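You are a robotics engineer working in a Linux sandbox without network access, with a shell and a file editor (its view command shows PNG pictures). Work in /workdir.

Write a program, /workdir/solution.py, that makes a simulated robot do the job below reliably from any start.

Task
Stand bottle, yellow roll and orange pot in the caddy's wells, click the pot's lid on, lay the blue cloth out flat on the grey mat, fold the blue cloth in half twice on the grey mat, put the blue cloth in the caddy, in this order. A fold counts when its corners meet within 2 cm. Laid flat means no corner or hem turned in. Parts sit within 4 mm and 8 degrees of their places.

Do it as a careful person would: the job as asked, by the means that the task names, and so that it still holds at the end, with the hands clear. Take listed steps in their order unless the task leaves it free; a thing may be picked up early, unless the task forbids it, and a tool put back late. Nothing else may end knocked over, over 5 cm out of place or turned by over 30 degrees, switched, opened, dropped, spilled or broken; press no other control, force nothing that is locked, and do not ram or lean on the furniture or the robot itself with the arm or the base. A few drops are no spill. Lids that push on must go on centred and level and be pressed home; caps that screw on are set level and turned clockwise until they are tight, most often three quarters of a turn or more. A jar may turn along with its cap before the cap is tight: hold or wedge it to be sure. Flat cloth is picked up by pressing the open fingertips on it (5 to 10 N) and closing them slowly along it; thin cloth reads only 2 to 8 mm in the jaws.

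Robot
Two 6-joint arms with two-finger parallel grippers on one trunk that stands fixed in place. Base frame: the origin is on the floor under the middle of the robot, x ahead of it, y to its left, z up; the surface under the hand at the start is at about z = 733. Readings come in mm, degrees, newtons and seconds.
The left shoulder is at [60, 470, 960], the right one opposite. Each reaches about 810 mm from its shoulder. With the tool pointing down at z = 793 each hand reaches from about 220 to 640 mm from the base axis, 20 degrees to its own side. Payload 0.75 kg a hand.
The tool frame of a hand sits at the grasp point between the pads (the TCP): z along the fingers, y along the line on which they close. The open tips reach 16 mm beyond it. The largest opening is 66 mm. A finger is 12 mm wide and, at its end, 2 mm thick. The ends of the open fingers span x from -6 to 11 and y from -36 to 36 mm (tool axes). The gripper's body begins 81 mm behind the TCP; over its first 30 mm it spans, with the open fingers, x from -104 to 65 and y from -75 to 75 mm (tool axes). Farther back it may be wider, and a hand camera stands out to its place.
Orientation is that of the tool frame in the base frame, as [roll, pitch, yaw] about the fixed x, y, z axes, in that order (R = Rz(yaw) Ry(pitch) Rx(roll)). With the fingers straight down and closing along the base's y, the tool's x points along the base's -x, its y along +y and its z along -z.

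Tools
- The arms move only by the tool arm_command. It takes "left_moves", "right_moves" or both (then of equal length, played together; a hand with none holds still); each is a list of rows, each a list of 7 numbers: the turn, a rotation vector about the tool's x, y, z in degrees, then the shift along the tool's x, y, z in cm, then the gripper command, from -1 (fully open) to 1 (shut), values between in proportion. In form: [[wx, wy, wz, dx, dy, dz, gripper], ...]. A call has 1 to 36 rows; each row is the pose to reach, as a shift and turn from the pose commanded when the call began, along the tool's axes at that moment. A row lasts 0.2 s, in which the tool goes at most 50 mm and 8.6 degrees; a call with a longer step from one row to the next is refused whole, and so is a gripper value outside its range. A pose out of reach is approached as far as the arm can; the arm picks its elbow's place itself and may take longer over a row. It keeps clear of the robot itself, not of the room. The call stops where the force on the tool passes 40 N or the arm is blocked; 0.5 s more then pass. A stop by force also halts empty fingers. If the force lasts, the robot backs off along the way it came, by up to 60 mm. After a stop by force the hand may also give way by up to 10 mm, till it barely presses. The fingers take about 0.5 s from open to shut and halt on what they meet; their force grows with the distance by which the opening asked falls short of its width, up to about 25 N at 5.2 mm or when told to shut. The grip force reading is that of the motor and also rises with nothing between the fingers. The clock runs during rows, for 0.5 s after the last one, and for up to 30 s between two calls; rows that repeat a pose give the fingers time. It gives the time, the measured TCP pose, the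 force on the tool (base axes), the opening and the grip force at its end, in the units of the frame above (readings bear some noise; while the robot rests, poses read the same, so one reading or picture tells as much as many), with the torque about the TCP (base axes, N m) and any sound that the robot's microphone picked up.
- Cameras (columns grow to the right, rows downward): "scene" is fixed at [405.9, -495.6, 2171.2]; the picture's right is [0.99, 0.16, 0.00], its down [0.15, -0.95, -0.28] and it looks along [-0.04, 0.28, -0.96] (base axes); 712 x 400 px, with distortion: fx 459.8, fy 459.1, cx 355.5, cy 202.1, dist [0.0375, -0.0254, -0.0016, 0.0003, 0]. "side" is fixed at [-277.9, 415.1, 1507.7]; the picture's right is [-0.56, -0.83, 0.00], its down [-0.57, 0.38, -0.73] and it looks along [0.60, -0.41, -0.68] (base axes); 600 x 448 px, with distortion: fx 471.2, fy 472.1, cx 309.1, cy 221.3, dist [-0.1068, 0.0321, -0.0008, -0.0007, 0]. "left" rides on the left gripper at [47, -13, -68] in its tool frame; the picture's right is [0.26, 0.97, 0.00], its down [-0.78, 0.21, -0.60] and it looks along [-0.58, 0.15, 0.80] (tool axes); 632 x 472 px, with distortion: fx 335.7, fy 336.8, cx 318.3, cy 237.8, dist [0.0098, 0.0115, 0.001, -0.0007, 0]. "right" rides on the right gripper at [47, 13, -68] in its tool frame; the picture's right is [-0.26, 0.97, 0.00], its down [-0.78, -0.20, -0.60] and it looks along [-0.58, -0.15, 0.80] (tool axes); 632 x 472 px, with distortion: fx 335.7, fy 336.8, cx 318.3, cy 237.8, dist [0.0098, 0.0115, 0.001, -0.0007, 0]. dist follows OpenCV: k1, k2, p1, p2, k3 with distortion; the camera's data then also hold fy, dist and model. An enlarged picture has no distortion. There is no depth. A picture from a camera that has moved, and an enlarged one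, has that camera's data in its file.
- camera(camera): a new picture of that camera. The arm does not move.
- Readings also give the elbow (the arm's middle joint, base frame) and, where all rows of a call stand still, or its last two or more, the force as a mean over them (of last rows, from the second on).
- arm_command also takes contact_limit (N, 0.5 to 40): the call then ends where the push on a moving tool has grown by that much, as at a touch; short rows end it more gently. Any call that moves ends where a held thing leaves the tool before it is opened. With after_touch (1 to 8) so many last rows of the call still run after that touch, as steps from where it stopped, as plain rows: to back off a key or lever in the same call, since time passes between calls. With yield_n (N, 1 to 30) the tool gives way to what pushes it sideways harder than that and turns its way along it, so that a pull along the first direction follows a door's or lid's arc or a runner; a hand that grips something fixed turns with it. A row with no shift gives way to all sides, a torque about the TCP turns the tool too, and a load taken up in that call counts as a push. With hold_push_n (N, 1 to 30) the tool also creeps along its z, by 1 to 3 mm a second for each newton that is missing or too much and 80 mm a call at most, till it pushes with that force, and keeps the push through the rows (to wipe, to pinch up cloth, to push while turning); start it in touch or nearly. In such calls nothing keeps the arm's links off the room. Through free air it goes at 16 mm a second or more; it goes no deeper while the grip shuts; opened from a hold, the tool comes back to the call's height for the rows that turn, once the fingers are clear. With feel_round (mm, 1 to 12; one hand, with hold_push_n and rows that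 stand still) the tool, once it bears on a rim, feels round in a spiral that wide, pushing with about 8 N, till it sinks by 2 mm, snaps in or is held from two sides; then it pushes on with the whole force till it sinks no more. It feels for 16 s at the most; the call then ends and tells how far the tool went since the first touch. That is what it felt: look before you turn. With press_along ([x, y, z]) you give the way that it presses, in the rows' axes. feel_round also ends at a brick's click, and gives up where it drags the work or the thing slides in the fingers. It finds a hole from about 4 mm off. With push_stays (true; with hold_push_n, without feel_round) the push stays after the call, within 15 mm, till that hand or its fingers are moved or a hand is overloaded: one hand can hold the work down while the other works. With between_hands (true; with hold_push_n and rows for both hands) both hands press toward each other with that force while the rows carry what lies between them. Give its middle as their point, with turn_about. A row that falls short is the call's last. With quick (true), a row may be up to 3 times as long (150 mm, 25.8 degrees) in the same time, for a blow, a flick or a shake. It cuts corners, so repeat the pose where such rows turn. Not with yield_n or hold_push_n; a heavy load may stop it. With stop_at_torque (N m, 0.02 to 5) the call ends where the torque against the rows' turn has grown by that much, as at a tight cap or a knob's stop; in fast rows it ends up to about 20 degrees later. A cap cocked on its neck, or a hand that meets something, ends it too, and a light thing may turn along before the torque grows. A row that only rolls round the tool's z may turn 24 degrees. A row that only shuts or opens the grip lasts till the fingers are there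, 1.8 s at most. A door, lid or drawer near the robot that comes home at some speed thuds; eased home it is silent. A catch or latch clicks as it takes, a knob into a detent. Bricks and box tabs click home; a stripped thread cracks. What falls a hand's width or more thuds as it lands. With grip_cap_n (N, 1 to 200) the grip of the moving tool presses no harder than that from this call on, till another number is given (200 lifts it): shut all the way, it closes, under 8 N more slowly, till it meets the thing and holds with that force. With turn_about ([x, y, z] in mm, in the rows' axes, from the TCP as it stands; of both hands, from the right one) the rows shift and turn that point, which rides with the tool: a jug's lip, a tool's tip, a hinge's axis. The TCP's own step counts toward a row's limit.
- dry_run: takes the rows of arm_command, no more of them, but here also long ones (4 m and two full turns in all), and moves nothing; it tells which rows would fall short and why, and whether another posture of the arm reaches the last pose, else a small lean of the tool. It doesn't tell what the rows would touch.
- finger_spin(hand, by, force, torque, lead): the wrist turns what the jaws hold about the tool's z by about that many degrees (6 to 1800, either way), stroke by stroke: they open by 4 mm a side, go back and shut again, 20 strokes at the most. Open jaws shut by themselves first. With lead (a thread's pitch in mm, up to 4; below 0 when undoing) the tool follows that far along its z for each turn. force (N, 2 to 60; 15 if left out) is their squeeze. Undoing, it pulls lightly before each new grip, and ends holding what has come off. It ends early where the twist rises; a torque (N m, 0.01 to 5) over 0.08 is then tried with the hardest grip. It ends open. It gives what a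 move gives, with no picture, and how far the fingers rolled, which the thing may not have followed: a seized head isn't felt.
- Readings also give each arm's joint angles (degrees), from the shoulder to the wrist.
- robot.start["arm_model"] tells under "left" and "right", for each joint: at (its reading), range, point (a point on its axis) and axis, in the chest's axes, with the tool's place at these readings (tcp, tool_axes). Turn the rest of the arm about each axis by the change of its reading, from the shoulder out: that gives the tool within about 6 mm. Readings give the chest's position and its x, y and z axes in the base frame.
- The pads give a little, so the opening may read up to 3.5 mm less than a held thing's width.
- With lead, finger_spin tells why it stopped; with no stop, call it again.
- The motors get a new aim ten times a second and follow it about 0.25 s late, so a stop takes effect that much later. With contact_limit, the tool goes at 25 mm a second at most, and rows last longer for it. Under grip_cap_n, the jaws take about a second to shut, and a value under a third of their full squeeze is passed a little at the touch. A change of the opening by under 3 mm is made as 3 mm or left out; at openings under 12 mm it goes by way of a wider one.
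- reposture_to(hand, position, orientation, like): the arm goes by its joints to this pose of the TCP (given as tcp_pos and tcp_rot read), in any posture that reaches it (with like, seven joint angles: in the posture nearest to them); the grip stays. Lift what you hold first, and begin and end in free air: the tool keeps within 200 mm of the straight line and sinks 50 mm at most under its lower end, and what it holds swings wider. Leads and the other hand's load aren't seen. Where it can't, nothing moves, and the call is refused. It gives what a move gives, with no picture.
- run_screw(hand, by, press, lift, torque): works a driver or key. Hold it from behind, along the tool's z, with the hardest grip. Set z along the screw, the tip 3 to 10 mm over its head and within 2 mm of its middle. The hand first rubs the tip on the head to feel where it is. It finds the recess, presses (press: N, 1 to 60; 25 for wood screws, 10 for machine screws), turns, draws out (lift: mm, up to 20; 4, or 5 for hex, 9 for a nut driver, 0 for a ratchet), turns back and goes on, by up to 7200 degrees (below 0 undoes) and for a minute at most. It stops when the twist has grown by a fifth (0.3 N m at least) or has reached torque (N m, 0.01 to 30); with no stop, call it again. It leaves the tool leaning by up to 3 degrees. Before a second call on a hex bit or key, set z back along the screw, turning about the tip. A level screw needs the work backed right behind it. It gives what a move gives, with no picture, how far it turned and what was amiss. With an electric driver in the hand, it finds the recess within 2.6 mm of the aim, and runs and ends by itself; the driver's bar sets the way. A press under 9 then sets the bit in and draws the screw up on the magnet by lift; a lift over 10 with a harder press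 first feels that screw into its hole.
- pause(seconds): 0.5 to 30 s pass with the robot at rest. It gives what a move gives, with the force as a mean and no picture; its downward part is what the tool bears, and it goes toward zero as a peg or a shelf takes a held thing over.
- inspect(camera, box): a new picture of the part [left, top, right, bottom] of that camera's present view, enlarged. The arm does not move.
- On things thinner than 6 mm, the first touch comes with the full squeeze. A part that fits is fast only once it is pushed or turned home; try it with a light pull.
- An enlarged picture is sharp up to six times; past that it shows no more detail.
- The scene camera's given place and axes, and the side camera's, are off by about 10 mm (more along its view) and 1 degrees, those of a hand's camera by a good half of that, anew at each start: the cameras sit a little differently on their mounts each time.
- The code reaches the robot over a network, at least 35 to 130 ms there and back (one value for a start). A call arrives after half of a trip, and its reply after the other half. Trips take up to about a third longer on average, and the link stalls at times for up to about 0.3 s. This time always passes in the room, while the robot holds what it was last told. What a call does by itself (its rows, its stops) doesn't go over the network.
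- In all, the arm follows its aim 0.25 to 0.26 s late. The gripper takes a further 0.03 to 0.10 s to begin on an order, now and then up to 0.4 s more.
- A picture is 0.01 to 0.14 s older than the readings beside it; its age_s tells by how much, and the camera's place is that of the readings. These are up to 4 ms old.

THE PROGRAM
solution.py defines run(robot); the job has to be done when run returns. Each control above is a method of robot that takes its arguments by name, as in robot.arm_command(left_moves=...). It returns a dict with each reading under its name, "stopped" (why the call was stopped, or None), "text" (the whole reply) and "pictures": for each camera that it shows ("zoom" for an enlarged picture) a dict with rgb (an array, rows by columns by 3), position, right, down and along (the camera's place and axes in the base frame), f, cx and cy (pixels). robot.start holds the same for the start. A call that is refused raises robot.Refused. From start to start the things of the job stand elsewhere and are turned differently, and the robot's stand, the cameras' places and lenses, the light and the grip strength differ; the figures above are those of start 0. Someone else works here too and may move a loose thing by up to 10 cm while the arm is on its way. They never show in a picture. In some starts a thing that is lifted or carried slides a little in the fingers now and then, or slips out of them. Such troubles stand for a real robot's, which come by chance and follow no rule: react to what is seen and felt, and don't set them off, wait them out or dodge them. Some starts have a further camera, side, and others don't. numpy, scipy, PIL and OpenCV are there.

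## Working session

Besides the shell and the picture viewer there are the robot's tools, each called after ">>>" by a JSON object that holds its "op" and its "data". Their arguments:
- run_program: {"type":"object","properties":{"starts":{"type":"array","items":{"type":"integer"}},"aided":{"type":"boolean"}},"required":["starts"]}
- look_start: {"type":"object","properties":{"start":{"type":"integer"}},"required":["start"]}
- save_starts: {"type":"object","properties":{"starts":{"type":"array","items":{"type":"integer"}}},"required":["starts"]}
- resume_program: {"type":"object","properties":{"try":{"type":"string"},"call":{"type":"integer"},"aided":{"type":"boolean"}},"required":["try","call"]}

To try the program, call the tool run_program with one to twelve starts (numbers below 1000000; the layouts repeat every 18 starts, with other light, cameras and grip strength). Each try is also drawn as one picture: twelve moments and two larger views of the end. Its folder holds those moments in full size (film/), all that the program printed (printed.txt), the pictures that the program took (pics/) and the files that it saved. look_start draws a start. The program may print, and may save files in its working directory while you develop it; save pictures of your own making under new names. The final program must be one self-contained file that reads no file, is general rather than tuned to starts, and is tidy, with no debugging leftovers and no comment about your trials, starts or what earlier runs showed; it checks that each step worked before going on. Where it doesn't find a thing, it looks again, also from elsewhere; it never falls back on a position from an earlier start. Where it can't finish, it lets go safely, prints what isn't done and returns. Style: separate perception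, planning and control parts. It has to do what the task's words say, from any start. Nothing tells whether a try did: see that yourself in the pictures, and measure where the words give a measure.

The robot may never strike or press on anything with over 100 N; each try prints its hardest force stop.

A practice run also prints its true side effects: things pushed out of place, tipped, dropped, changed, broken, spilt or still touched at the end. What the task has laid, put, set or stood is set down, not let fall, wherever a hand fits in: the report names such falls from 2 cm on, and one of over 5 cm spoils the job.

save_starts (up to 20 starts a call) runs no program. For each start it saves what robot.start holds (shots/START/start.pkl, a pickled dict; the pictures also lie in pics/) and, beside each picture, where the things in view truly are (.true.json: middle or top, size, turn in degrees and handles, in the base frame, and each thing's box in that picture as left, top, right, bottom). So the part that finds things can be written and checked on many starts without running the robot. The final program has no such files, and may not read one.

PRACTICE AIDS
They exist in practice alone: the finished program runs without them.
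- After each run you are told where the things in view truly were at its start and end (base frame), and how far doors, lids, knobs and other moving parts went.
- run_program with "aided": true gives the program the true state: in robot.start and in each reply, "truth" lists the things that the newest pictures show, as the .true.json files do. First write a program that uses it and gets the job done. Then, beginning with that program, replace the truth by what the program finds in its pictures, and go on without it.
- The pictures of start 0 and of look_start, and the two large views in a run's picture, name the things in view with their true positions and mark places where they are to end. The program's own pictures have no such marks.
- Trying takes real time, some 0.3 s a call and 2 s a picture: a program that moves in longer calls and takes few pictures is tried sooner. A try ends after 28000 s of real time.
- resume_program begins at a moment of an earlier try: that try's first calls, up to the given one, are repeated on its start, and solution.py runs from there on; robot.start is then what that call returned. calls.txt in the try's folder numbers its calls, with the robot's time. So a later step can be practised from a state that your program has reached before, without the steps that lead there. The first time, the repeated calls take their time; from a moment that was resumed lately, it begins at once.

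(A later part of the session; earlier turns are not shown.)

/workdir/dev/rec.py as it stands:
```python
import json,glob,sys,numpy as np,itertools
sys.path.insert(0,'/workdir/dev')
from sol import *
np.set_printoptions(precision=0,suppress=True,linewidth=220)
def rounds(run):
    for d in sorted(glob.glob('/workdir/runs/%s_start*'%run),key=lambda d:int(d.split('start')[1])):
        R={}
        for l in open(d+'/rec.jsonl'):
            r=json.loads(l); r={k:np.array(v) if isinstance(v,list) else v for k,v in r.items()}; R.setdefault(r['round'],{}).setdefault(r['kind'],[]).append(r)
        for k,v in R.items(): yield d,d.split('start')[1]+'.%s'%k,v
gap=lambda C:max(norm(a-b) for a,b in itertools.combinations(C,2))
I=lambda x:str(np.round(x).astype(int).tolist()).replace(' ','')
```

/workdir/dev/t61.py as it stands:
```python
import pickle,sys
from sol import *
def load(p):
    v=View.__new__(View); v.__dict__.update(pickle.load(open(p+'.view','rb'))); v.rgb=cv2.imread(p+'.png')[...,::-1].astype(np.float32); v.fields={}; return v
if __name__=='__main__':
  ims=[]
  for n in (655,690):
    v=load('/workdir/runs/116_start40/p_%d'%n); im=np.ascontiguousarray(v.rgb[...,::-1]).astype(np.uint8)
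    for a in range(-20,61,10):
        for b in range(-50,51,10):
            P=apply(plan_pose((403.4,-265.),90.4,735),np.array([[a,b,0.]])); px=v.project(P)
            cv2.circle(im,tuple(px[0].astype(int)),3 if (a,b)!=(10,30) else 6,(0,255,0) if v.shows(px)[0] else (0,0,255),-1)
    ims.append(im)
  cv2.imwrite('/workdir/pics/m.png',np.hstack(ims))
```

```bash
cd /workdir && sed -n 330,400p src/45_cloth_planning.py; cat src/30_cloth_sight.py; cat src/90_job.py src/00_head.py
```

```text
            if doubt < best[0]:
                length, inset = norm(last - first), CORNER_INSET * unit(last - first)
                longest = 0.0 if length > CLOTH_SIDE - 14 else min(CLOTH_SIDE + 8, length + 45) - 2 * CORNER_INSET
                lay = Lay("side", end, self.mat.yaw, CLOTH_SIDE - FLAP, 45, longest, backwards)
                cost, pinches = self._pair(lay, [(point, hem_jaws(self.cloth, point, unit(inset)))
                                                 for point in (first + inset, last - inset)])
                best = cheapest([best, (cost + doubt, lay.by(pinches))])
        return best[1]

    def _by_slant(self):
        """By a point far along a hem from a true corner, and by the end of the cloth opposite that corner."""
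        cloth, best, slants = self.cloth, NO_PLAN, []
        for corner, sense in itertools.product(cloth.corners(125), (1, -1)):
            hem, head = cloth.straight(corner, sense)[:150], cloth.farthest_from(corner.point)
            span = norm(head.point - corner.point)
            trailed = self.kinds[-1] != "tip" or corner.point[1] < head.point[1]
            if trailed and corner.angle > 55 and len(hem) > 55 and span > 275:
                doubt = 0.6 * max(abs(corner.angle - 90) - 8, 0) + 0.4 * (150 - len(hem)) + 0.3 * max(380 - span, 0)
                slants.append((doubt, (hem, head)))
        for doubt, (hem, head) in by_cost(slants):
            if doubt < best[0]:
                lay = Lay("slant", flat_place(self.mat) + (95, 30), 0.0, 265, 60)
                cost, pinches = self._pair(lay, [(hem[-12], hem_jaws(cloth, hem[-12], unit(hem[-1] - hem[8]))),
                                                 (head.point, tip_jaws(cloth, head, self.misses))])
                best = cheapest([best, (cost + doubt, lay.by(pinches))])
        return best[1]

    def _by_tip(self):
        """By the tip that looks most like a true corner; the right hand only brings the cloth into the left one's reach."""
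        cloth = self.cloth
        tips = cloth.corners() + [cloth.corner_at(index) for index in range(0, len(cloth.outline), 60)]
        for arm in self.arms:
            plans = by_cost((cost + 0.6 * abs(tip.angle - 85) + 0.2 * tip.point[1], pinch) for tip in tips for cost, pinch in
                            plan_pinches(arm, tip_jaws(cloth, tip, self.misses), bearing(tip.inward), self.obstacles, 1))
            pinches = [pinch for _, pinch in plans[:1 + self.misses // 2]][-1:]
            if pinches and arm.side > 0:
                return Lay("tip", np.array([390.0, min(self.mat.centre[1] + 430, 400)]), 90.0, 400, 105).by(pinches)
            if pinches:
                return self._fetching(pinches)
        return None

    def _fetching(self, pinches):
        return Lay("fetch", np.array([400.0, self.mat.centre[1] + 60]), 90.0, 260, 0).by(pinches)

    def _by_face(self):
        """From within its outline, where no hem can be reached."""
        cloth = self.cloth
        spots = [spot for spot in (cloth.centre + plan_grid((-90, -90), (91, 91), 30)).reshape(-1, 2) if cloth.depth(spot) > 18]
        jaws = [(0.3 * norm(spot - cloth.centre), AcrossJaws(spot, heading(way), 34.0))
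                for spot in spots for way in range(30 * self.misses, 30 * self.misses + 180, 60)]
        plans = [plan for arm in self.arms for plan in plan_pinches(arm, jaws, 0.0, self.obstacles, 1)]
        return self._fetching([cheapest(plans)[1]]) if plans else None


# =============================================================================
# Planning: folding the cloth
# =============================================================================

def near_edge(mat):
    """How near to the robot cloth may lie on the mat with room for the hands before it."""
    return max(mat.centre[0] - 165, 295)


class Fold:
    """Both hands take the near side by its ends, draw the cloth in, and turn that side over on to the far one.

    Layers that have met don't slide on each other, so the arch's height decides where the crease comes to lie.
    Sides and lifts are kept as pairs: for the left hand's end, then for the right hand's.
    """

    # Stops of the arch, by the layers held: how far before the target side the tips are, and how high.
# =============================================================================
# Perception: the cloth's outline
# =============================================================================

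CLOTH_SIDE = 293.0
CLOTH_Z = 735.0


class Corner:
    """A point of an outline, with the ways that the outline goes on from it."""

    def __init__(self, index, point, ahead, behind):
        self.index, self.point = index, point
        self.angle = (bearing(behind) - bearing(ahead)) % 360
        self.inward = heading(bearing(ahead) + self.angle / 2)


class Cloth:
    """The cloth as it shows from above: its outline runs anticlockwise, a point every mm."""

    def __init__(self, outline):
        closed = np.concatenate([outline, outline[:1]])
        gone = np.concatenate([[0], np.cumsum(np.linalg.norm(np.diff(closed, axis=0), axis=1))])
        self.outline = np.stack([np.interp(np.arange(0, gone[-1]), gone, closed[:, k]) for k in (0, 1)], 1)
        moments = cv2.moments(self.outline.astype(np.float32))
        self.centre = np.array([moments["m10"], moments["m01"]]) / moments["m00"]
        self.spread = moments["m00"] / CLOTH_SIDE ** 2

    def depth(self, xy):
        """How far the point lies inside the outline."""
        return cv2.pointPolygonTest(self.outline.astype(np.float32), (float(xy[0]), float(xy[1])), True)

    def entry(self, xy, way):
        """Where the line through xy enters the cloth."""
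        steps = np.arange(-25.0, 40.0)
        inside = [self.depth(xy + step * way) > 0 for step in steps]
        return xy + steps[np.argmax(inside)] * way if any(inside) else xy

    def corner_at(self, index, span=30):
        near = self.outline[(index + np.arange(-span, span + 1)) % len(self.outline)]
        ahead, behind = (unit(part.mean(0) - near[span]) for part in (near[-span // 2:], near[:span // 2]))
        return Corner(index, near[span], ahead, behind)

    def corners(self, widest=135.0, span=22):
        """The outline's points, sharpest first."""
        ahead, behind = (np.roll(self.outline, shift, 0) - self.outline for shift in (-span, span))
        angles = np.degrees(np.arctan2(*behind.T[::-1]) - np.arctan2(*ahead.T[::-1])) % 360
        angles = ndimage.gaussian_filter1d(angles, 1.5, mode="wrap")
        sharpest = (angles == ndimage.minimum_filter1d(angles, span + 1, mode="wrap")) & (angles < widest)
        return sorted((self.corner_at(index) for index in np.flatnonzero(sharpest)), key=lambda corner: corner.angle)

    def between(self, first, last):
        """The outline from one corner on to another."""
        return np.roll(self.outline, -first.index, 0)[:(last.index - first.index) % len(self.outline) + 1]

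    def straight(self, corner, sense):
        """The outline from a corner on, anticlockwise for a sense of 1, as far as it runs straight."""
        points = self.outline[(corner.index + sense * np.arange(int(CLOTH_SIDE))) % len(self.outline)]
        for count in range(30, len(points), 3):
            if np.abs((points[8:count] - points[8]) @ left_of(unit(points[count] - points[8]))).max() > 4.5:
                break
        return points[:count - 6]

    def farthest_from(self, point):
        return self.corner_at(np.linalg.norm(self.outline - point, axis=1).argmax())

    def line_near(self, start, end, within):
        """A point and the direction of the straight line that best fits the outline beside a stretch."""
        along, offsets = unit(end - start), self.outline - start
        beside = (np.abs(offsets @ along - norm(end - start) / 2) < norm(end - start) / 2)
        beside &= np.abs(offsets @ left_of(along)) < within
        if beside.sum() < 10:
            return start, along
        line = cv2.fitLine(self.outline[beside].astype(np.float32), cv2.DIST_HUBER, 1.5, 0.01, 0.01).ravel()
        return line[2:].astype(float), line[:2] * np.sign(line[:2] @ along)


def crossing(first, second):
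    (a, along_a), (b, along_b) = first, second
    slant = along_a @ left_of(along_b)
    return a + along_a * ((b - a) @ left_of(along_b)) / slant if abs(slant) > 0.1 else (a + b) / 2


class Quad:
    """Four straight sides fitted to an outline; the corners run anticlockwise from the near right one."""

    def __init__(self, cloth):
        self.cloth = cloth
        box = cv2.boxPoints(cv2.minAreaRect(cloth.outline.astype(np.float32))).astype(float)
        corners = np.array(sorted(box, key=lambda corner: (bearing(corner - box.mean(0)) + 180) % 360))
        self.corners = np.roll(corners, -corners.sum(1).argmin(), 0)
        for within in (45, 25, 15):
            lines = [cloth.line_near(a + 0.12 * (b - a), b + 0.12 * (a - b), within)
                     for a, b in map(self.side, range(4))]
            self.corners = np.array([crossing(lines[k - 1], lines[k]) for k in range(4)])
        self.corners = np.array([self._sharpened(k) for k in range(4)])
        self.lengths = np.array([norm(b - a) for a, b in map(self.side, range(4))])
        ways = [bearing(b - a) for a, b in map(self.side, range(4))]
        self.skew = max(abs(wrap(ways[k] - ways[k - 1] - 90)) for k in range(4))
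        self.blunt = np.array([-cloth.depth(corner) for corner in self.corners])
        self.waviness = max(abs(cloth.depth(point)) for k in range(4) for point in np.linspace(*self.side(k), 21)[2:-2])

    def side(self, k):
        """Side 0 is the right one, 1 the far one, 2 the left one and 3 the near one."""
        return self.corners[k % 4], self.corners[(k + 1) % 4]

    def dents(self):
        """Where the outline falls short of each corner and each side: by how much, the point and the way in."""
        dents = [(blunt, corner, unit(self.corners.mean(0) - corner)) for blunt, corner in zip(self.blunt, self.corners)]
        for a, b in map(self.side, range(4)):
            point = min(np.linspace(a, b, 21)[2:-2], key=self.cloth.depth)
            dents.append((-self.cloth.depth(point), point, left_of(unit(b - a))))
        return dents

    def _sharpened(self, k):
        """The corner where the ends of its two sides would meet, unless a part of it is missing."""
        corner = self.corners[k]
        ways = [unit(self.corners[(k + step) % 4] - corner) for step in (1, -1)]
        nearer = crossing(*[self.cloth.line_near(corner + 22 * way, corner + 75 * way, 15) for way in ways])
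        return nearer if norm(nearer - corner) < 9 else corner


def cloth_field(view):
    """An image that is over 1 on the blue cloth, in light and shade alike."""
    image = balanced(view)
    return (image[..., 2] - image[..., 0]) / (image[..., 2] + 0.04) * (colour_field(view, "blue") > 0.3) / 0.36


def find_corner(view, near, ahead, outward, z=CLOTH_Z):
    """How far a corner's hem lies ahead of the point and its side outward of it; nan for what doesn't show."""
    steps = np.arange(-45.0, 45.0, 0.5)
    pixels = view.project(at_height(near + steps[:, None, None] * ahead + steps[:, None] * outward, z))
    shown = view.shows(pixels)
    blue = ndimage.binary_opening(shown & (sample(cloth_field(view), pixels) > 1), iterations=2)

    def border(blue, shown, start, end):
        last = len(steps) - 1 - blue[::-1].argmax(0)
        bare = shown[np.minimum(last + 4, len(steps) - 1), np.arange(len(steps))] & (last < len(steps) - 4)
        good = blue.any(0) & bare & (steps > start) & (steps < end)
        return float(np.median(steps[last[good]])) if good.sum() > 6 else np.nan

    side = border(blue.T, shown.T, -12, 12)
    hem = border(blue, shown, np.nan_to_num(side) - 40, np.nan_to_num(side) - 6)
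    return np.array([hem, border(blue.T, shown.T, hem - 13, hem - 3)])


def cloth_share(view, points):
    """The share of the points that the picture shows on blue cloth."""
    pixels = view.project(points)
    shown = view.shows(pixels)
    return float((sample(cloth_field(view), pixels)[shown] > 1).mean()) if shown.any() else 0.0


def find_cloth(view, low, high, z=CLOTH_Z):
    """The largest blue patch of the part of the plan, or None."""
    plan, grid = plan_image(view, cloth_field(view), low, high, 1.0, z)
    patches, count = ndimage.label(ndimage.binary_opening(plan > 1, iterations=2))
    sizes = np.bincount(patches.ravel(), minlength=2)[1:]
    if sizes.max() < 0.08 * CLOTH_SIDE ** 2:
        return None
    patch = ndimage.binary_dilation(patches == sizes.argmax() + 1, iterations=3, mask=plan > 1)
    fine = cv2.resize(cv2.GaussianBlur(patch.astype(np.float32), (0, 0), 1.0), None, fx=3, fy=3)
    contours = cv2.findContours((fine > 0.45).astype(np.uint8), cv2.RETR_EXTERNAL, cv2.CHAIN_APPROX_NONE)[0]
    outline = grid[0, 0] + (max(contours, key=len)[:, 0, ::-1] - 1) / 3
    outline = ndimage.gaussian_filter1d(outline, 2.0, axis=0, mode="wrap")
    return Cloth(outline if cv2.contourArea(outline.astype(np.float32), True) > 0 else outline[::-1])


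# =============================================================================
# The job
# =============================================================================

def let_go(rig):
    """Set down whatever the hands hold where it is, and take them away."""
    for arm in rig.arms:
        arm.start_afresh(arm.command)
        if ClothHands.holds(arm):
            down = shifted(arm.aim, UP * (CLOTH_Z + 5 - arm.tips[2]))
            rig.go(arm, within_reach(arm, down), speed=60, contact_limit=12)
            rig.set_opening([arm], min(arm.opening + 25, FULL_OPENING), pressing=True)
    park(rig)


def pack_caddy(rig, undone):
    """Do the steps in their order, striking each off the list once it is seen to be done."""
    table = Table(rig, calibrate(rig))
    stower = Stower(rig, table)
    table.survey()
    for part in PARTS:
        stower.stow(part)
        undone.remove(part.name)
    ClothWork(rig, table).pack()
    undone.remove("cloth")
    table.survey()
    for part in PARTS:
        undone.append(part.name)
        stower.stow(part)
        undone.remove(part.name)


def run(robot):
    rig, undone = Rig(robot), [part.name for part in PARTS] + ["cloth"]
    try:
        pack_caddy(rig, undone)
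        print("The caddy is packed")
    except Exception as trouble:
        print(f"Stopped: {trouble}. Not in the caddy as asked: {', '.join(undone)}")
        try:
            let_go(rig)
        except robot.Refused as refusal:
            print(f"The hands could not be taken away: {refusal}")
"""Pack the cleaning caddy.

The bottle, the roll and the pot are stood in their wells, the lid is clicked on,
and the cloth is spread on the mat, folded twice and laid in the caddy's tray.
Lengths are in mm, angles in degrees, forces in N.
"""
import itertools
import math

import cv2
import numpy as np
from scipy import ndimage
from scipy.optimize import differential_evolution, least_squares
from scipy.spatial.transform import Rotation

TABLE_Z = 730.0
MAT_Z = 733.0
MAT_SIDE = 370.0
TIP_REACH = 16.0
TIPS = np.array([1.1, 0.0, TIP_REACH])
PADS = np.array([1.1, 0.0, 8.0])
FULL_OPENING = 66.0
# Cuts through a finger, in tool axes: z, least and greatest x, least and greatest distance from the jaw's face.
FINGER_SECTIONS = ((TIP_REACH, -4, 6.2, 0, 2), (1, -9.3, 9.1, 0.5, 9.5), (-14, -14.5, 12, 1, 17),
                   (-30, -20.5, 15, 2, 23), (-45, -26, 18, 3, 28))


class Failure(Exception):
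    """A step that could not be done."""


class Mishap(Exception):
    """Something isn't where it was, or has left the hand: look again and go on from there."""
```

```bash
cd /workdir && cat dev/jd.py dev/jd2.py dev/multi.py dev/ms.py
```

```text
from rec import *
from t61 import load
import pickle,os
def samples(runs=('124','119')):
    S=[]
    for run in runs:
        for d,n,R in rounds(run):
            for kind in ('fold2','stowed'):
                if kind in R:
                    f=R[kind][-1]; v=load(d+'/v_'+f['view']); c=f['quad'].mean(0); cl=find_cloth(v,c-150,c+150)
                    if cl is None: continue
                    q=Quad(cl); m=np.median(f['C'],0)[:2]; k=np.linalg.norm(q.corners-m,axis=1).argmin()
                    S.append(dict(name=n+kind[0],run=run,view=v,quad=q,k=k,C=f['C'],gap=gap(f['C'])))
    return S
def patch(s,k=None,size=(-12,165),step=.5):
    q=s['quad']; k=s['k'] if k is None else k; o=q.corners[k]; a=unit(q.corners[(k+1)%4]-o); b=unit(q.corners[k-1]-o); t=np.arange(*size,step)
    P=o+t[:,None,None]*a+t[:,None]*b
    return sample(log_brightness(s['view']),s['view'].project(at_height(P,CLOTH_Z+4))),(o,a,b)
if __name__=='__main__':
    S=samples(); print(len(S)); T=[]
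    for s in S:
        im,(o,a,b)=patch(s,size=(-12,90)); g=ndimage.gaussian_gradient_magnitude(im,1.6)*2
        im=cv2.cvtColor(np.clip(g*4000,0,255).astype(np.uint8),cv2.COLOR_GRAY2BGR)
        for c in s['C']:
            p=s['view'].on_plane(s['view'].project(c),739)[:2]; u=np.linalg.solve(np.array([a,b]).T,p-o); cv2.circle(im,(int((u[1]+12)*2),int((u[0]+12)*2)),2,(0,0,255),-1)
        cv2.putText(im,'%s %.0f'%(s['name'],s['gap']),(60,198),0,.6,(0,255,255),2); T.append(im)
    k=9; T+=[0*T[0]]*(-len(T)%k); cv2.imwrite('/workdir/pics/m.png',np.vstack([np.hstack(T[i:i+k]) for i in range(0,len(T),k)]))
from jd import *
def feats(s):
    q=s['quad']; k=s['k']; v=s['view']; o=q.corners[k]; a=unit(q.corners[(k+1)%4]-o); b=unit(q.corners[k-1]-o); t=np.arange(-12,110,.5)
    P=o+t[:,None,None]*a+t[:,None]*b
    im=sample(log_brightness(v),v.project(at_height(P,CLOTH_Z)))
    g=ndimage.gaussian_gradient_magnitude(im,1.6); lev=np.median(g[130:,130:])
    lab,n=ndimage.label(g>3.6*lev); size=np.bincount(lab.ravel()); edge=(lab>0)&(size[lab]>150)
    D=ndimage.distance_transform_edt(~edge)/2
    lab,n=ndimage.label(D>5); top=lab==np.bincount(lab[130:,130:].ravel())[1:].argmax()+1
    i,j=np.nonzero(top); m=(i+j).argmin(); T=np.array([t[i[m]],t[j[m]]])-6.5
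    L=np.linalg.solve(np.array([a,b]).T,(q.cloth.outline-o).T).T
    Pu=L[(L@(1,.35)).argmin()]; Pv=L[(L@(.35,1)).argmin()]
    Lu=q.lengths[k]-Pu[0]; Lv=q.lengths[k-1]-Pv[1]
    true=np.array([np.linalg.solve(np.array([a,b]).T,v.on_plane(v.project(c),735)[:2]-o) for c in s['C']])
    return dict(T=T,Pu=Pu,Pv=Pv,Lu=Lu,Lv=Lv,vis=max(norm(x-y) for x,y in itertools.combinations((T,Pu,Pv),2)),true=true,lev=lev)
if __name__=='__main__':
    S=[s for s in samples() if s['run']=='124' or s['name'][-1]=='f']
    for s in sorted(S,key=lambda s:s['gap']):
        f=feats(s); q=s['quad']; tr=f['true']
        print('%-7s g%3.0f/%3.0f span%-8s vis %2.0f T%-8s Pu%-8s Pv%-8s Lu %.0f Lv %.0f'%(s['name'],s['gap'],gap(s['C'][:,:2]),I(np.ptp(tr,axis=0)),f['vis'],I(f['T']),I(f['Pu']),I(f['Pv']),f['Lu'],f['Lv']),I(np.roll(q.lengths,-s['k'])),'b%.0f w%.0f k%.0f a%.3f'%(q.blunt.max(),q.waviness,q.skew,q.cloth.spread))
exec(open('/workdir/dev/cw.py').read())
import json
_run=run; _cal=calibrate; TURNS=20; ROUNDS=3; LATE=2300
def rec(kind,**k):
    with open('rec.jsonl','a') as f: f.write(json.dumps(dict(kind=kind,n=SHOT['rig'].robot.n,round=SHOT.get('round'),**{a:np.asarray(b).round(1).tolist() if isinstance(b,np.ndarray) else b for a,b in k.items()}))+'\n')
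def run(robot):
    robot=Spy(robot); g=globals(); t0=time.time()
    def cal(rig):
        mat=_cal(rig); watch_cloth(rig,mat); SHOT['rig']=rig; SHOT['M']=mat; return mat
    g['calibrate']=cal
    TC=lambda: true_corners(SHOT['rig'],SHOT['M'])[0]
    def T(kind,**k): robot.camera(camera='scene'); rec(kind,C=TC(),tips=np.array([a.tips for a in SHOT['rig'].arms]),open=[a.opening for a in SHOT['rig'].arms],**k)
    def look_rec(w,kind,**k):
        q=Quad(w.look()); rec(kind,C=TC(),quad=q.corners,view=SHOT['name'],blunt=q.blunt,wav=float(q.waviness),**k); return q
    old=Fold.aim_again
    def aim(s,cloth):
        was=s.target.copy(); old(s,cloth); log('     aim',(s.target-was).round().tolist()); os.remove('a_%s.png'%SHOT['name'])
        rec('drawn',C=TC(),target=s.target,tips=np.array([a.tips for a in SHOT['rig'].arms]),open=[a.opening for a in SHOT['rig'].arms],layers=s.layers,edges=np.array([p.jaws.edge for p in s.pinches]),source=s.source,way=float(s.way))
    Fold.aim_again=aim
    wrap_log(None,'find_corner',lambda r,v,*a:save_view(v,'c_%03d'%robot.n))
    wrap_log(ClothWork,'_follow',lambda r,w,f,bar:(robot.n,r.tolist(),f.lifts))
    rel=ClothHands.release
    def release(h,arms,along,*a):
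        f=SHOT.pop('fold',None); s=SHOT.pop('stowing',None)
        if f:
            c=f.target.mean(0); hw=norm(f.target[0]-f.target[1])/2+35
            C=plan_shot(h.rig,SHOT['M'],c-(180,hw),c+(40,hw),'held'); rec('held',C=C,target=f.target,tips=np.array([a.tips for a in arms]),lifts=f.lifts,layers=f.layers,view='w_%03d'%robot.n)
        if s: T('in')
        rel(h,arms,along,*a)
        if f: T('released',layers=f.layers)
        if s: T('let')
    ClothHands.release=release
    fo=ClothWork._fold
    def _fold(w,f): SHOT['fold']=f; return fo(w,f)
    ClothWork._fold=_fold
    def folded(w,sides):
        kind={(HALF_SIDE,CLOTH_SIDE):'fold1',(CLOTH_SIDE,HALF_SIDE):'turned'}.get(sides,'fold2')
        q=look_rec(w,kind); C=TC(); d=np.sort([norm(a-b) for a,b in itertools.combinations(C,2)]); gap=d[-1] if kind=='fold2' else d[1]
        log('RESULT',kind,'%.0f'%gap,'judged',is_folded(q,sides)); return q if gap<(36 if kind=='fold2' else 26) else None
    ClothWork._folded=folded
    tw=ClothHands.tow
    def tow(h,p,stops,go):
        T('pretow',view=SHOT['name']); SHOT['stowing']=1
        def may():
            r=go(); T('wad',stayed=bool(r)); return r
        r=tw(h,p,stops,may); SHOT.pop('stowing',None); log('TOW',r,'lean',p.lean,'got',SHOT['got']); return r
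    ClothHands.tow=tow
    wrap_log(None,'plan_route',lambda r,*a:('%.0f'%r[0],r[1].figures[0,:3].round()))
    sl=ClothHands.slide
    def slide(h,stops,opening,press):
        sl(h,stops,opening,press)
        if opening: T('shoved',goal=apply(stops[-1][h.rig.right],TIPS))
    ClothHands.slide=slide
    cs=cloth_share
    def share(v,P):
        r=cs(v,P); T('check',share=r,view='p_%03d'%robot.n,across=len(P)<500); return r
    g['cloth_share']=share
    pn=ClothHands.pinch
    def pinch(h,ps,*a):
        r=pn(h,ps,*a); rec('pinch',ok=bool(r),view=SHOT['name'],ps=[dict(arm=p.arm.name,edge=p.jaws.edge.tolist(),way=p.jaws.way.tolist(),depth=p.jaws.depth,yaw=float(p.yaw),lean=int(p.lean),got=SHOT['got'].get(p.arm.name)) for p in ps]); return r
    ClothHands.pinch=pinch
    lo=Rig.lift_off
    def lift_off(r,poses): lo(r,poses); SHOT.setdefault('got',{}).update({a.name:a.opening for a in poses})
    Rig.lift_off=lift_off
    def pack(w):
        for n in range(ROUNDS):
            try:
                SHOT['round']=n; SHOT['folding']=0; keep_state(w.rig,w.table,'heap%d'%n); q=w.spread(TURNS); keep_state(w.rig,w.table,'flat%d'%n); SHOT['folding']=1
                rec('flat',C=TC(),quad=q.corners,view=SHOT['name'],open=true_corners(w.rig,w.mat)[1])
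                q=w.fold_twice(q)
                if q:
                    keep_state(w.rig,w.table,'folded%d'%n); q=w.stow(q); r=is_packed(q); rec('stowed',C=TC(),quad=q.corners,view=SHOT['name'],blunt=q.blunt,wav=float(q.waviness),caddy=w.table.caddy.pose.round(3).tolist(),ok=bool(r))
                    log('RESULT stow %.0f'%max(norm(a-b) for a,b in itertools.combinations(TC(),2)),r,'overhang %.0f'%overhang(q.cloth,w.table.caddy))
            except Mishap as m: log('Stopped: MISHAP',m)
            if time.time()-t0>LATE: break
    ClothWork.pack=pack
    pc=pack_caddy
    def pk(*a):
        try: pc(*a)
        except Exception:
            import traceback; log(traceback.format_exc()); raise
    g['pack_caddy']=pk
    _run(robot); log('END',robot.n,round(time.time()-t0))
# ms.py RUN : one line per round of a multi batch
import sys,re,glob
for d in sorted(glob.glob('/workdir/runs/%s_start*'%sys.argv[1]),key=lambda d:int(d.split('start')[1])):
    o=[d.split('start')[1]]; last=''
    for l in open(d+'/log.txt'):
        l=l.strip()
        if l.startswith('saved heap'): o.append('\n   '+l.split()[4]+':')
        elif l.startswith('LOOK'): m=re.search(r'spread (\S+)',l); last=m.group(1)[1:] if m else '??'
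        elif l.startswith('.plan_comb'): o.append(last+'C')
        elif l.startswith('.plan '): k=l.split()[1]; o.append(last+{'side':'S+' if '[1' in l or '[ 1' in l else 'S-','slant':'sl','tip':'t','fetch':'f'}[k])
        elif l.startswith('.pinch') and re.search(r'-> (3\d|4\d|9)\.',l): o[-1]+='x'
        elif l.startswith('saved flat'): o.append('|%s|'%l.split()[4])
        elif l.startswith('RESULT'): w=l.split(); o.append('%s=%s%s'%(w[1][-1] if w[1][0]=='f' else w[1][0],w[2],'' if 'True' in l else '?'))
        elif l.startswith('OPTION'): o.append('o'+l.split()[1])
        elif l.startswith('.cloth_share') and o[-1][0]=='o': o[-1]+='-' if float(l.split()[1])>.3 else '+'
        elif 'LOST' in l: o[-1]+='!'
        elif '[text]' in l: o[-1]+='R' if 'out of reach' in l else '' if 'left the tool' in l else 'F' if 'force' in l else ''
        elif 'Stopped' in l: o.append(l[:60])
    print(' '.join(o))
```

```bash
cd /workdir && cat src/50_control.py src/60_setup.py
```

```text
# =============================================================================
# Control: arms and cameras
# =============================================================================

class Arm:
    """What is known of one arm: its model, its last readings and what it was last told."""

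    def __init__(self, name, start):
        self.name, self.side = name, 1 if name == "left" else -1
        chest = frame(start["chest position"], np.array(start["chest axes"], float).T)
        self.kinematics = Kinematics(start["arm_model"][name], chest)
        self.read(start)
        self.start_afresh(self.read_pose)
        self.aim_opening = min(self.opening, FULL_OPENING)
        self.mount = inverse(self.read_pose) @ given_pose(start["pictures"][name])

    def read(self, reply):
        axes = Rotation.from_euler("xyz", reply[self.name + "_tcp_rot"], degrees=True).as_matrix()
        self.read_pose = frame(reply[self.name + "_tcp_pos"], axes)
        self.joints = np.array(reply[self.name + "_joint angles"], float)[Kinematics.JOINTS]
        self.opening = float(reply[self.name + "_gripper_width"])
        self.force = np.array(reply.get(self.name + "_mean force", reply[self.name + "_wrist_force"]), float)

    @property
    def pose(self):
        return self.kinematics.true_pose(self.read_pose, self.joints)

    @property
    def position(self):
        return self.pose[:3, 3]

    @property
    def tips(self):
        return apply(self.pose, TIPS)

    def start_afresh(self, command):
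        """The motors have been given a new aim by something else than rows."""
        self.command, self.aim = command, self.pose
        self.drive, self.bias = np.zeros(6), np.zeros(6)

    def next_command(self, pose):
        """The command that takes the tool on to the pose, each joint led by what friction holds it back."""
        solve = self.kinematics.solve
        self.drive = np.clip(self.drive + wrap(solve(pose) - solve(self.aim)) / 0.12, -1, 1)
        self.aim = pose
        lever = norm(self.kinematics.shoulder_to_wrist(pose)[:2])
        friction = np.array([0.24, 0.08 + 0.001 * lever, 0.3, 0.12, 0.04, 0.26])
        return self.kinematics.motor_pose(pose, self.drive * friction + self.bias)

    def learn_sag(self):
        """In free air, what the tool lacks of its aim is added to the commands to come."""
        error = wrap(self.kinematics.solve(self.aim) - self.kinematics.solve(self.pose))
        self.bias, self.aim = np.clip(self.bias + error, -2.5, 2.5), self.pose

    def forget_creep(self):
        """In free air again, after the tool has crept on by itself to keep up a push."""
        self.aim, self.bias = self.pose, np.zeros(6)
        self.command = self.next_command(self.aim)

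    def between(self, start, end, share):
        """A pose on the straight way, turning the way that keeps the wrist within its range."""
        (yaw0, lean0), (yaw1, lean1) = ((self.kinematics.wound_yaw(pose), yaw_and_lean(pose)[1]) for pose in (start, end))
        return hand_pose(start[:3, 3] + share * (end[:3, 3] - start[:3, 3]),
                         yaw0 + share * (yaw1 - yaw0), lean0 + share * (lean1 - lean0))

    @property
    def twisted(self):
        """Whether the joints have come to another posture than the one that all moves are planned in."""
        return np.abs(self.joints - self.kinematics.solve(self.pose)).max() > 45


class Rig:
    """The robot's controls, in true poses of the base frame."""

    ROWS = 36

    def __init__(self, robot):
        self.robot = robot
        self.left, self.right = Arm("left", robot.start), Arm("right", robot.start)
        self.arms = (self.left, self.right)
        self.fixed_views = {name: View(picture) for name, picture in robot.start["pictures"].items()
                            if name in ("scene", "side")}
        self.reply, self.heard = robot.start, ""

    @property
    def strained(self):
        """Whether the last move was stopped by too much force."""
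        return "force on the tool passed" in self.reply["text"]

    def _take(self, reply):
        self.reply = reply
        self.heard += " ".join(line for line in reply["text"].lower().splitlines() if line.startswith("heard"))
        for arm in self.arms:
            arm.read(reply)
        return reply

    def play(self, tracks, pressing=False, **options):
        """Play rows of (pose, opening) for each arm; False if the robot cut them short."""
        rows = self._within_row_limits({arm: [(arm.next_command(pose), opening) for pose, opening in track]
                                        for arm, track in tracks.items()})
        for first in range(0, len(next(iter(rows.values()))), self.ROWS):
            parts = {arm: commands[first:first + self.ROWS] for arm, commands in rows.items()}
            moves = {arm.name + "_moves": [self._row(arm.command, *row) for row in part] for arm, part in parts.items()}
            reply = self._take(self.robot.arm_command(**moves, **options))
            for arm, part in parts.items():
                arm.command, arm.aim_opening = part[-1]
            if reply["stopped"] or "out of reach" in reply["text"]:
                for arm in tracks:
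                    arm.start_afresh(arm.read_pose)
                return False
        if not pressing and "hold_push_n" not in options:
            for arm in tracks:
                arm.learn_sag()
        return True

    @staticmethod
    def _within_row_limits(rows):
        short = {arm: [] for arm in rows}
        for k in range(len(next(iter(rows.values())))):
            steps = {arm: (rows[arm][k - 1][0] if k else arm.command, *rows[arm][k]) for arm in rows}
            count = max(1, math.ceil(max(max(np.divide(pose_gap(a, b), (48.0, 8.3))) for a, b, _ in steps.values())))
            for arm, (a, b, opening) in steps.items():
                short[arm] += [(blend(a, b, (n + 1) / count), opening) for n in range(count)]
        return short

    def reposture(self, arm, pose):
        """Go to the pose by the joints, ending elbow up with the wrist unflipped."""
        command = arm.kinematics.motor_pose(pose)
        like = np.insert(arm.kinematics.solve(pose), 2, 0.0)
        angles = Rotation.from_matrix(command[:3, :3]).as_euler("xyz", degrees=True)
        self._take(self.robot.reposture_to(hand=arm.name, position=command[:3, 3].tolist(),
                                           orientation=angles.tolist(), like=like.tolist()))
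        arm.start_afresh(command)

    @staticmethod
    def _row(origin, command, opening):
        step = inverse(origin) @ command
        grip = float(np.clip(1 - 2 * opening / FULL_OPENING, -1, 1))
        return [*map(float, rotation_vector(step[:3, :3])), *map(float, step[:3, 3] / 10), grip]

    def move(self, ways, speed=200.0, opening=None, rest=0, **options):
        """Move arms together along straight lines through equally many poses each."""
        ways = {arm: [arm.aim] + (way if isinstance(way, list) else [way]) for arm, way in ways.items()}
        tracks = {arm: [] for arm in ways}
        for leg in range(len(next(iter(ways.values()))) - 1):
            rows = 0
            for arm, way in ways.items():
                start, end = way[leg], way[leg + 1]
                quarters = [arm.between(start, end, share) for share in np.linspace(0, 1, 5)]
                distance, angle = 4 * np.max([pose_gap(a, b) for a, b in zip(quarters, quarters[1:])], 0)
                rows = max(rows, math.ceil(distance / (0.2 * speed) - 1e-6), math.ceil(angle / 7.0 - 1e-3))
            for arm, way in ways.items():
                width = arm.aim_opening if opening is None else opening
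                tracks[arm] += [(arm.between(way[leg], way[leg + 1], (k + 1) / rows), width) for k in range(rows)]
        for arm, way in ways.items():
            tracks[arm] += [(way[-1], arm.aim_opening if opening is None else opening)] * (rest + (not tracks[arm]))
        return self.play(tracks, **options)

    def settle(self, goals, tolerance=1.0, tries=4):
        """Work off what friction and sag leave between the tools and their goals."""
        for _ in range(tries):
            ways = {arm: goal for arm, goal in goals.items()
                    if max(np.divide(pose_gap(arm.pose, goal), (1.0, 0.6))) > tolerance}
            if not ways or not self.move(ways, speed=60, rest=2):
                break

    def go(self, arm, way, tolerance=None, **options):
        done = self.move({arm: way}, **options)
        if done and tolerance:
            self.settle({arm: way[-1] if isinstance(way, list) else way}, tolerance)
        return done

    def travel(self, goals, height=905.0, **options):
        """Take the tools to their goals over the top of all that stands on the table."""
        ways = {}
        for arm, goal in goals.items():
            ends = [within_reach(arm, shifted(pose, UP * max(0.0, height - pose[2, 3]))) for pose in (arm.aim, goal)]
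            ways[arm] = ends + [goal]
        return self.move(ways, **options)

    def touch_down(self, poses, push):
        """Set the fingertips on the work where the poses have them, and press."""
        hover = {arm: shifted(pose, 16 * UP) for arm, pose in poses.items()}
        self.move(hover, rest=1)
        self.settle(hover, 1.5)
        self.move({arm: shifted(pose, 5 * UP) for arm, pose in poses.items()}, speed=40, pressing=True)
        self.play({arm: [(arm.aim, arm.aim_opening)] * 8 for arm in poses}, hold_push_n=push)

    def lift_off(self, poses):
        """End a push by going to the poses."""
        self.move(poses, speed=60, rest=1, pressing=True)
        for arm in poses:
            arm.forget_creep()

    def set_opening(self, arms, opening, rows=1, **options):
        """Bring the jaws to the opening, over so many rows."""
        return self.play({arm: [(arm.aim, width) for width in np.linspace(arm.aim_opening, opening, rows + 1)[1:]]
                          for arm in arms}, **options)

    def pause(self, seconds):
        self._take(self.robot.pause(seconds=seconds))

    def hand_view(self, arm):
        view = View(self.robot.camera(camera=arm.name)["pictures"][arm.name], arm.pose @ arm.mount)
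        hide_fingers(view, arm.pose, arm.opening)
        return view

    def glimpse(self, arm):
        picture = self.robot.camera(camera=arm.name)["pictures"][arm.name]
        return Glimpse(View(picture), arm.read_pose, arm.joints, arm.opening)

    def overview(self, camera="scene"):
        return View(self.robot.camera(camera=camera)["pictures"][camera], self.fixed_views[camera].pose)

    def close_up(self, points, camera="scene"):
        """An enlarged picture from a fixed camera of the part that holds the points."""
        whole = self.fixed_views[camera]
        pixels = whole.project(points)
        low = np.clip(pixels.min(0) - 3, 0, whole.size - 20)
        high = np.clip(pixels.max(0) + 3, low + 20, whole.size)
        reply = self.robot.inspect(camera=camera, box=[int(v) for v in (*low, *high)])
        return View(reply["pictures"]["zoom"], whole.pose)


# =============================================================================
# Control: getting ready
# =============================================================================

def park_pose(arm):
    """Folded back over the robot's own stand, out of the fixed cameras' way."""
    return hand_pose([150.0, arm.side * 215.0, 1010.0], -arm.side * 75.0)


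def park(rig, arms=None):
    goals = {arm: park_pose(arm) for arm in arms or rig.arms if pose_gap(arm.aim, park_pose(arm))[0] > 30}
    if goals and not rig.travel(goals):
        rig.travel(goals)
    for arm, goal in goals.items():
        if arm.twisted:
            rig.reposture(arm, goal)


def gauge_poses(arm, mat):
    """Poses, as varied as the work's, from which the hand's camera sees the mat's edges."""
    poses = []
    for x, y, z, yaw, lean, towards in ((-150, 150, 985, 0, 0, 0), (-70, 200, 930, -75, 5, 0),
                                        (-30, 120, 880, -115, 25, -20), (-10, 40, 950, 0, 30, 10),
                                        (-90, 10, 900, 75, 15, -20), (-140, 60, 850, 35, 0, 0)):
        position = at_height(mat.point(x, arm.side * y), z)
        azimuth = arm.kinematics.azimuth(position)
        pose = hand_pose(position, azimuth + arm.side * yaw, lean * heading(azimuth + arm.side * towards))
        while arm.kinematics.slack(pose) < 25:
            pose = shifted(pose, at_height(-10 * heading(azimuth), 0))
        poses.append(pose)
    return poses


def calibrate(rig):
    """Find the mat, and gauge both arms and the fixed cameras on it."""
    park(rig)
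    mat = find_mat(rig.overview())
    if mat is None:
        raise Failure("the grey mat was not found")
    gauges = []
    for arm in rig.arms:
        glimpses = []
        for pose in gauge_poses(arm, mat):
            rig.go(arm, pose, speed=200, opening=FULL_OPENING, rest=2)
            glimpses.append(rig.glimpse(arm))
        park(rig, [arm])
        gauges.append(ArmGauge(arm.kinematics, arm.mount, glimpses))
    mounts, mat, shares = fit_arms(gauges, mat)
    if min(shares) < 0.5:
        raise Failure("the arms could not be gauged on the mat")
    for arm, mount in zip(rig.arms, mounts):
        arm.mount, arm.aim = mount, arm.pose
    for camera, whole in list(rig.fixed_views.items()):
        view = rig.close_up(np.concatenate([mat.corners + d for d in at_height(rectangle(35, 35), 0)]), camera)
        rough = find_mat(view)
        fit = rough and fit_fixed_camera(view, rough, 40.0)
        if fit:
            whole.pose = mat.pose @ inverse(fit[1].pose) @ fit[0]
        elif camera == "scene":
            raise Failure("the scene camera could not be gauged on the mat")
        else:
            del rig.fixed_views[camera]
    return mat
```

```bash
cd /workdir && cp -r src src_bak12 && cat dev/cw.py dev/rec.py && ls runs/124_start90 | head -30; ls runs/124_start90 | wc -l; sed -n '/def wound_yaw/,/^def /p;/def slack/,/def wound/p' src/10_geometry.py | head -70
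```

```text
def true_corners(rig, mat):
    c = rig.robot.thing('blue cloth') if rig.robot.truth else None
    if not c: return None, None
    m = SHOT.setdefault('mat', None) or rig.robot.thing('grey mat') or next((t for t in rig.robot.start['truth'] if t['name'] == 'grey mat'), None)
    SHOT['mat'] = m
    if not m: return np.array(c['own_corners']), c['lies_open']
    return apply(mat.pose @ inverse(plan_pose(m['top'], 0)), c['own_corners']), c['lies_open']
SHOT = {}
def watch_cloth(rig, mat):
    g = globals(); g['print'] = lambda *a: log(rig.robot.n, *a); n = itertools.count(); old = find_cloth
    def fc(view, low, high, *a, **k):
        r = old(view, low, high, *a, **k)
        if high[1] - low[1] > 700 and r: SHOT['wide'] = view; return r
        name = '%03d' % rig.robot.n; save_view(view, 'v_' + name); SHOT['name'] = name
        lo, hi = np.array([215, mat.centre[1]-230]), np.array([mat.centre[0]+225, mat.centre[1]+470]); P = plan_grid(lo, hi, 1.0); im = 0
        for v in (SHOT.get('wide', view), view):
            px = v.project(at_height(P, 735)).astype(np.float32); part = cv2.remap(v.rgb, px[...,0], px[...,1], cv2.INTER_CUBIC)
            im = np.where(v.inside(px)[..., None], part, im)
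        im = np.ascontiguousarray(im[::-1, ::-1, ::-1]).clip(0,255).astype(np.uint8); U = lambda q: (int(hi[1]-q[1]), int(hi[0]-q[0])); SHOT['U'] = U
        C, op = true_corners(rig, mat)
        if C is not None:
            for k_, q in enumerate(C):
                u = U(view.on_plane(view.project(q), 735)); cv2.circle(im, u, 2, (0,0,255), -1); cv2.putText(im, 'ABCD'[k_], (u[0]+4,u[1]-4), 0, .6, (0,0,255), 2)
        if mat.centre[1] > -900 and r is not None and r.outline[:,1].max() < mat.centre[1]+225:
            im = im[:, 245:]; U0 = U; SHOT['U'] = lambda q: (U0(q)[0]-245, U0(q)[1]); im = np.ascontiguousarray(im)
        SHOT['im'] = im; cv2.imwrite('a_' + name + '.png', im)
        t = ''
        if r:
            q = Quad(r); t = 'spread %.2f diam %.0f' % (r.spread, np.linalg.norm(r.outline[::3,None]-r.outline[::3],axis=2).max())
            if r.spread > .75 or SHOT.get('folding'): t += ' len %s skew %.0f blunt %s wav %.1f c %s' % (q.lengths.round(), q.skew, q.blunt, q.waviness, (q.corners.mean(0)-mat.centre).round())
        if C is not None and SHOT.get('folding'): t += ' gaps %s' % np.array([norm(a-b) for a, b in itertools.combinations(C, 2)]).round()
        log('LOOK', name, op, t, *([C.astype(int).tolist()] if SHOT.get('folding') and C is not None else []))
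        return r
    g['find_cloth'] = fc
    def mark(pinches):
        if 'im' not in SHOT: return
        for p in pinches:
            j = p.jaws; a, b = (SHOT['U'](j.middle(j.opening) + s*j.way*j.opening/2) for s in (1, -1)); cv2.line(SHOT['im'], a, b, (0,255,255) if p.arm.side > 0 else (0,255,0), 2)
        cv2.imwrite('a_' + SHOT['name'] + '.png', SHOT['im'])
    def pn(r, h, ps, *a):
        mark(ps); return ['%s y%d l%d -> %.1f' % (p.arm.name[0], wrap(p.yaw), p.lean, p.arm.opening) for p in ps]
    wrap_log(None, 'cloth_share', lambda r, v, *a: (save_view(v, 'p_%03d' % rig.robot.n), '%.2f' % r)[1:])
    wrap_log(ClothHands, 'pinch', pn)
    wrap_log(SpreadPlanner, 'plan_combing', lambda r, *a: (mark([r]), r.arm.name, r.lean)[1:] if r else None)
    wrap_log(SpreadPlanner, 'plan', lambda r, s, *a: (r.kind, len(r.pinches), r.along.round(), 'stalled', s.stalled))
    wrap_log(ClothHands, 'stretch', lambda r, h, bar, *a: ('%.0f' % bar.length,) if a[-1] else None)
    wrap_log(ClothHands, 'carry', lambda r, h, *a: None if r else ('LOST', rig.left.opening, rig.right.opening))
def resume(robot, path):
    rig, more = load_state(robot, path); mat = Mat(*more['mat']); table = Table(rig, mat); table.caddy = Caddy(more['caddy'], PARTS)
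    watch_cloth(rig, mat); return rig, mat, table, ClothWork(rig, table)
def keep_state(rig, table, name): save_state(rig, name, mat=(table.mat.centre, table.mat.yaw), caddy=table.caddy.pose)
def side_shot(rig, name, pts, cam='side'):
    if cam in rig.fixed_views: save_view(rig.close_up(pts, cam), 'a_%03d' % rig.robot.n + name)
def near_shot(rig, p, r=100, name='s', cam='side'):
    side_shot(rig, name, box_points((p[0]-r,p[0]+r),(p[1]-r,p[1]+r),(max(p[2]-r*1.4,733),p[2]+r/4),1000), cam)
def counter(name):
    p = '/workdir/dev/' + name + '.count'; k = int(open(p).read()) if os.path.exists(p) else 0; open(p, 'w').write(str(k+1)); return k

def hshot(rig, arm, tag=''):
    v = rig.hand_view(arm); cv2.imwrite('a_%03d%s.png' % (rig.robot.n, tag), v.rgb[60:330, 110:530, ::-1].astype(np.uint8))
def tc(work, tag):
    work.rig.robot.camera(camera='scene'); C = true_corners(work.rig, work.mat)[0]; log('   ', tag, C.round().astype(int).tolist())
def quiet_look(work):
    f, SHOT['folding'] = SHOT.get('folding'), 0; q = Quad(work.look()); SHOT['folding'] = f; os.remove('a_%s.png' % SHOT['name']); return q
def watch_folds(work, shots=1):
    rig = work.rig; old = Fold.aim_again
    def aim(s, cloth):
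        was = s.target.copy(); old(s, cloth); log('     aim', (s.target - was).round().tolist(), '->', s.target.round().tolist())
        if shots < 2: os.remove('a_%s.png' % SHOT['name'])
        if shots > 1: near_shot(rig, (rig.left.tips + rig.right.tips) / 2, 170, 'm')
    Fold.aim_again = aim
    wrap_log(None, 'find_corner', lambda r, v, *a: save_view(v, 'c_%03d' % rig.robot.n))
    wrap_log(ClothWork, '_follow', lambda r, w, f, bar: (rig.robot.n, r.tolist(), 'lifts', f.lifts, 'tgt', f.target.round().tolist(), 'tips', [a.tips.round().tolist() for a in bar.arms]))
def rebase(rig):
    for a in rig.arms: rig.reposture(a, park_pose(a))
def tray_shot(work,tag='t'):
    rig=work.rig; c=work.table.caddy.point(TRAY_CENTRE); P=box_points((c[0]-130,c[0]+130),(c[1]-130,c[1]+130),(735,770),1000)
    side_shot(rig,tag,P,'scene'); C=true_corners(rig,work.mat)[0]; log('TRAY',np.array([norm(a-b) for a, b in itertools.combinations(C, 2)]).round(),(apply(inverse(work.table.caddy.pose),C)-(0,-35,0)).round().tolist())
def tipshot(rig, arm, tag=''):
    v = rig.fixed_views['scene']; r = rig.robot.inspect(camera=arm.name, box=[218, 95, 418, 245]); im = r['pictures']['zoom']['rgb'][..., ::-1].astype(np.uint8)
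    im = cv2.resize((255*(im/255.)**.7).astype(np.uint8), (400, 300), interpolation=cv2.INTER_AREA); cv2.putText(im, tag, (5, 290), 0, .7, (0, 0, 255), 2); cv2.imwrite('t_%03d.png' % rig.robot.n, im)

def plan_shot(rig,mat,lo,hi,tag,name=None):
    v=rig.close_up(box_points((lo[0],hi[0]),(lo[1],hi[1]),(735,735),1000)); P=plan_grid(lo,hi,.6); px=v.project(at_height(P,738)).astype(np.float32)
    save_view(v,'w_%03d'%rig.robot.n)
    im=np.ascontiguousarray(cv2.remap(v.rgb,px[...,0],px[...,1],cv2.INTER_CUBIC)[::-1,::-1,::-1]).clip(0,255).astype(np.uint8)
    C=true_corners(rig,mat)[0]
    for q in ([] if C is None else C):
        q=v.on_plane(v.project(q),738); cv2.circle(im,(int((hi[1]-q[1])/.6),int((hi[0]-q[0])/.6)),2,(0,0,255),-1)
    cv2.putText(im,tag,(5,im.shape[0]-8),0,.6,(0,0,255),2); cv2.imwrite('t_%03d.png'%rig.robot.n,im); return C
import json,glob,sys,numpy as np,itertools
sys.path.insert(0,'/workdir/dev')
from sol import *
np.set_printoptions(precision=0,suppress=True,linewidth=220)
def rounds(run):
    for d in sorted(glob.glob('/workdir/runs/%s_start*'%run),key=lambda d:int(d.split('start')[1])):
        R={}
        for l in open(d+'/rec.jsonl'):
            r=json.loads(l); r={k:np.array(v) if isinstance(v,list) else v for k,v in r.items()}; R.setdefault(r['round'],{}).setdefault(r['kind'],[]).append(r)
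        for k,v in R.items(): yield d,d.split('start')[1]+'.%s'%k,v
gap=lambda C:max(norm(a-b) for a,b in itertools.combinations(C,2))
I=lambda x:str(np.round(x).astype(int).tolist()).replace(' ','')
a_1010.png
a_1024.png
a_1039.png
a_1057.png
a_1071.png
a_1086.png
a_1101.png
a_1119.png
a_1138.png
a_433.png
a_450.png
a_468.png
a_484.png
a_498.png
a_509.png
a_563.png
a_576.png
a_613.png
a_633.png
a_636.png
a_652.png
a_666.png
a_682.png
a_700.png
a_711.png
a_723.png
a_738.png
a_753.png
a_773.png
a_838.png
228
    def slack(self, pose):
        """How far the wrist is from the stretched arm's length, in mm."""
        return self.upper + self.fore - norm(self.shoulder_to_wrist(pose))

    def reaches(self, pose, slack=10.0):
        if self.slack(pose) < slack:
            return False
        joints = self.solve(pose) - self.joint_offsets
        within_limits = np.all(joints > self.limits[:, 0] + 4) and np.all(joints < self.limits[:, 1] - 4)
        return bool(within_limits and joints[4] > self.LEAST_WRIST_BEND)

    def azimuth(self, point):
        return bearing(np.asarray(point)[:2] - self.shoulder[:2])

    def wound_yaw(self, pose):
    def wound_yaw(self, pose):
        """The tool's yaw, with the full turn more or less that the wrist's range asks for."""
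        rough = bearing(self.shoulder_to_wrist(pose)) - self.signs[5] * self.solve(pose)[5]
        return rough + wrap(yaw_and_lean(pose)[0] - rough)

    def true_pose(self, read_pose, joints):
        drift = self.forward(joints + self.joint_offsets) @ inverse(self.forward(joints))
        return shifted(drift @ read_pose, self.base_offset)

    def motor_pose(self, pose, lead=0.0):
        """The pose to command for the given true one, with the joints led on by some degrees."""
        joints = self.solve(pose)
        drift = self.forward(joints - self.joint_offsets + lead) @ inverse(self.forward(joints))
        return drift @ shifted(pose, -self.base_offset)
```

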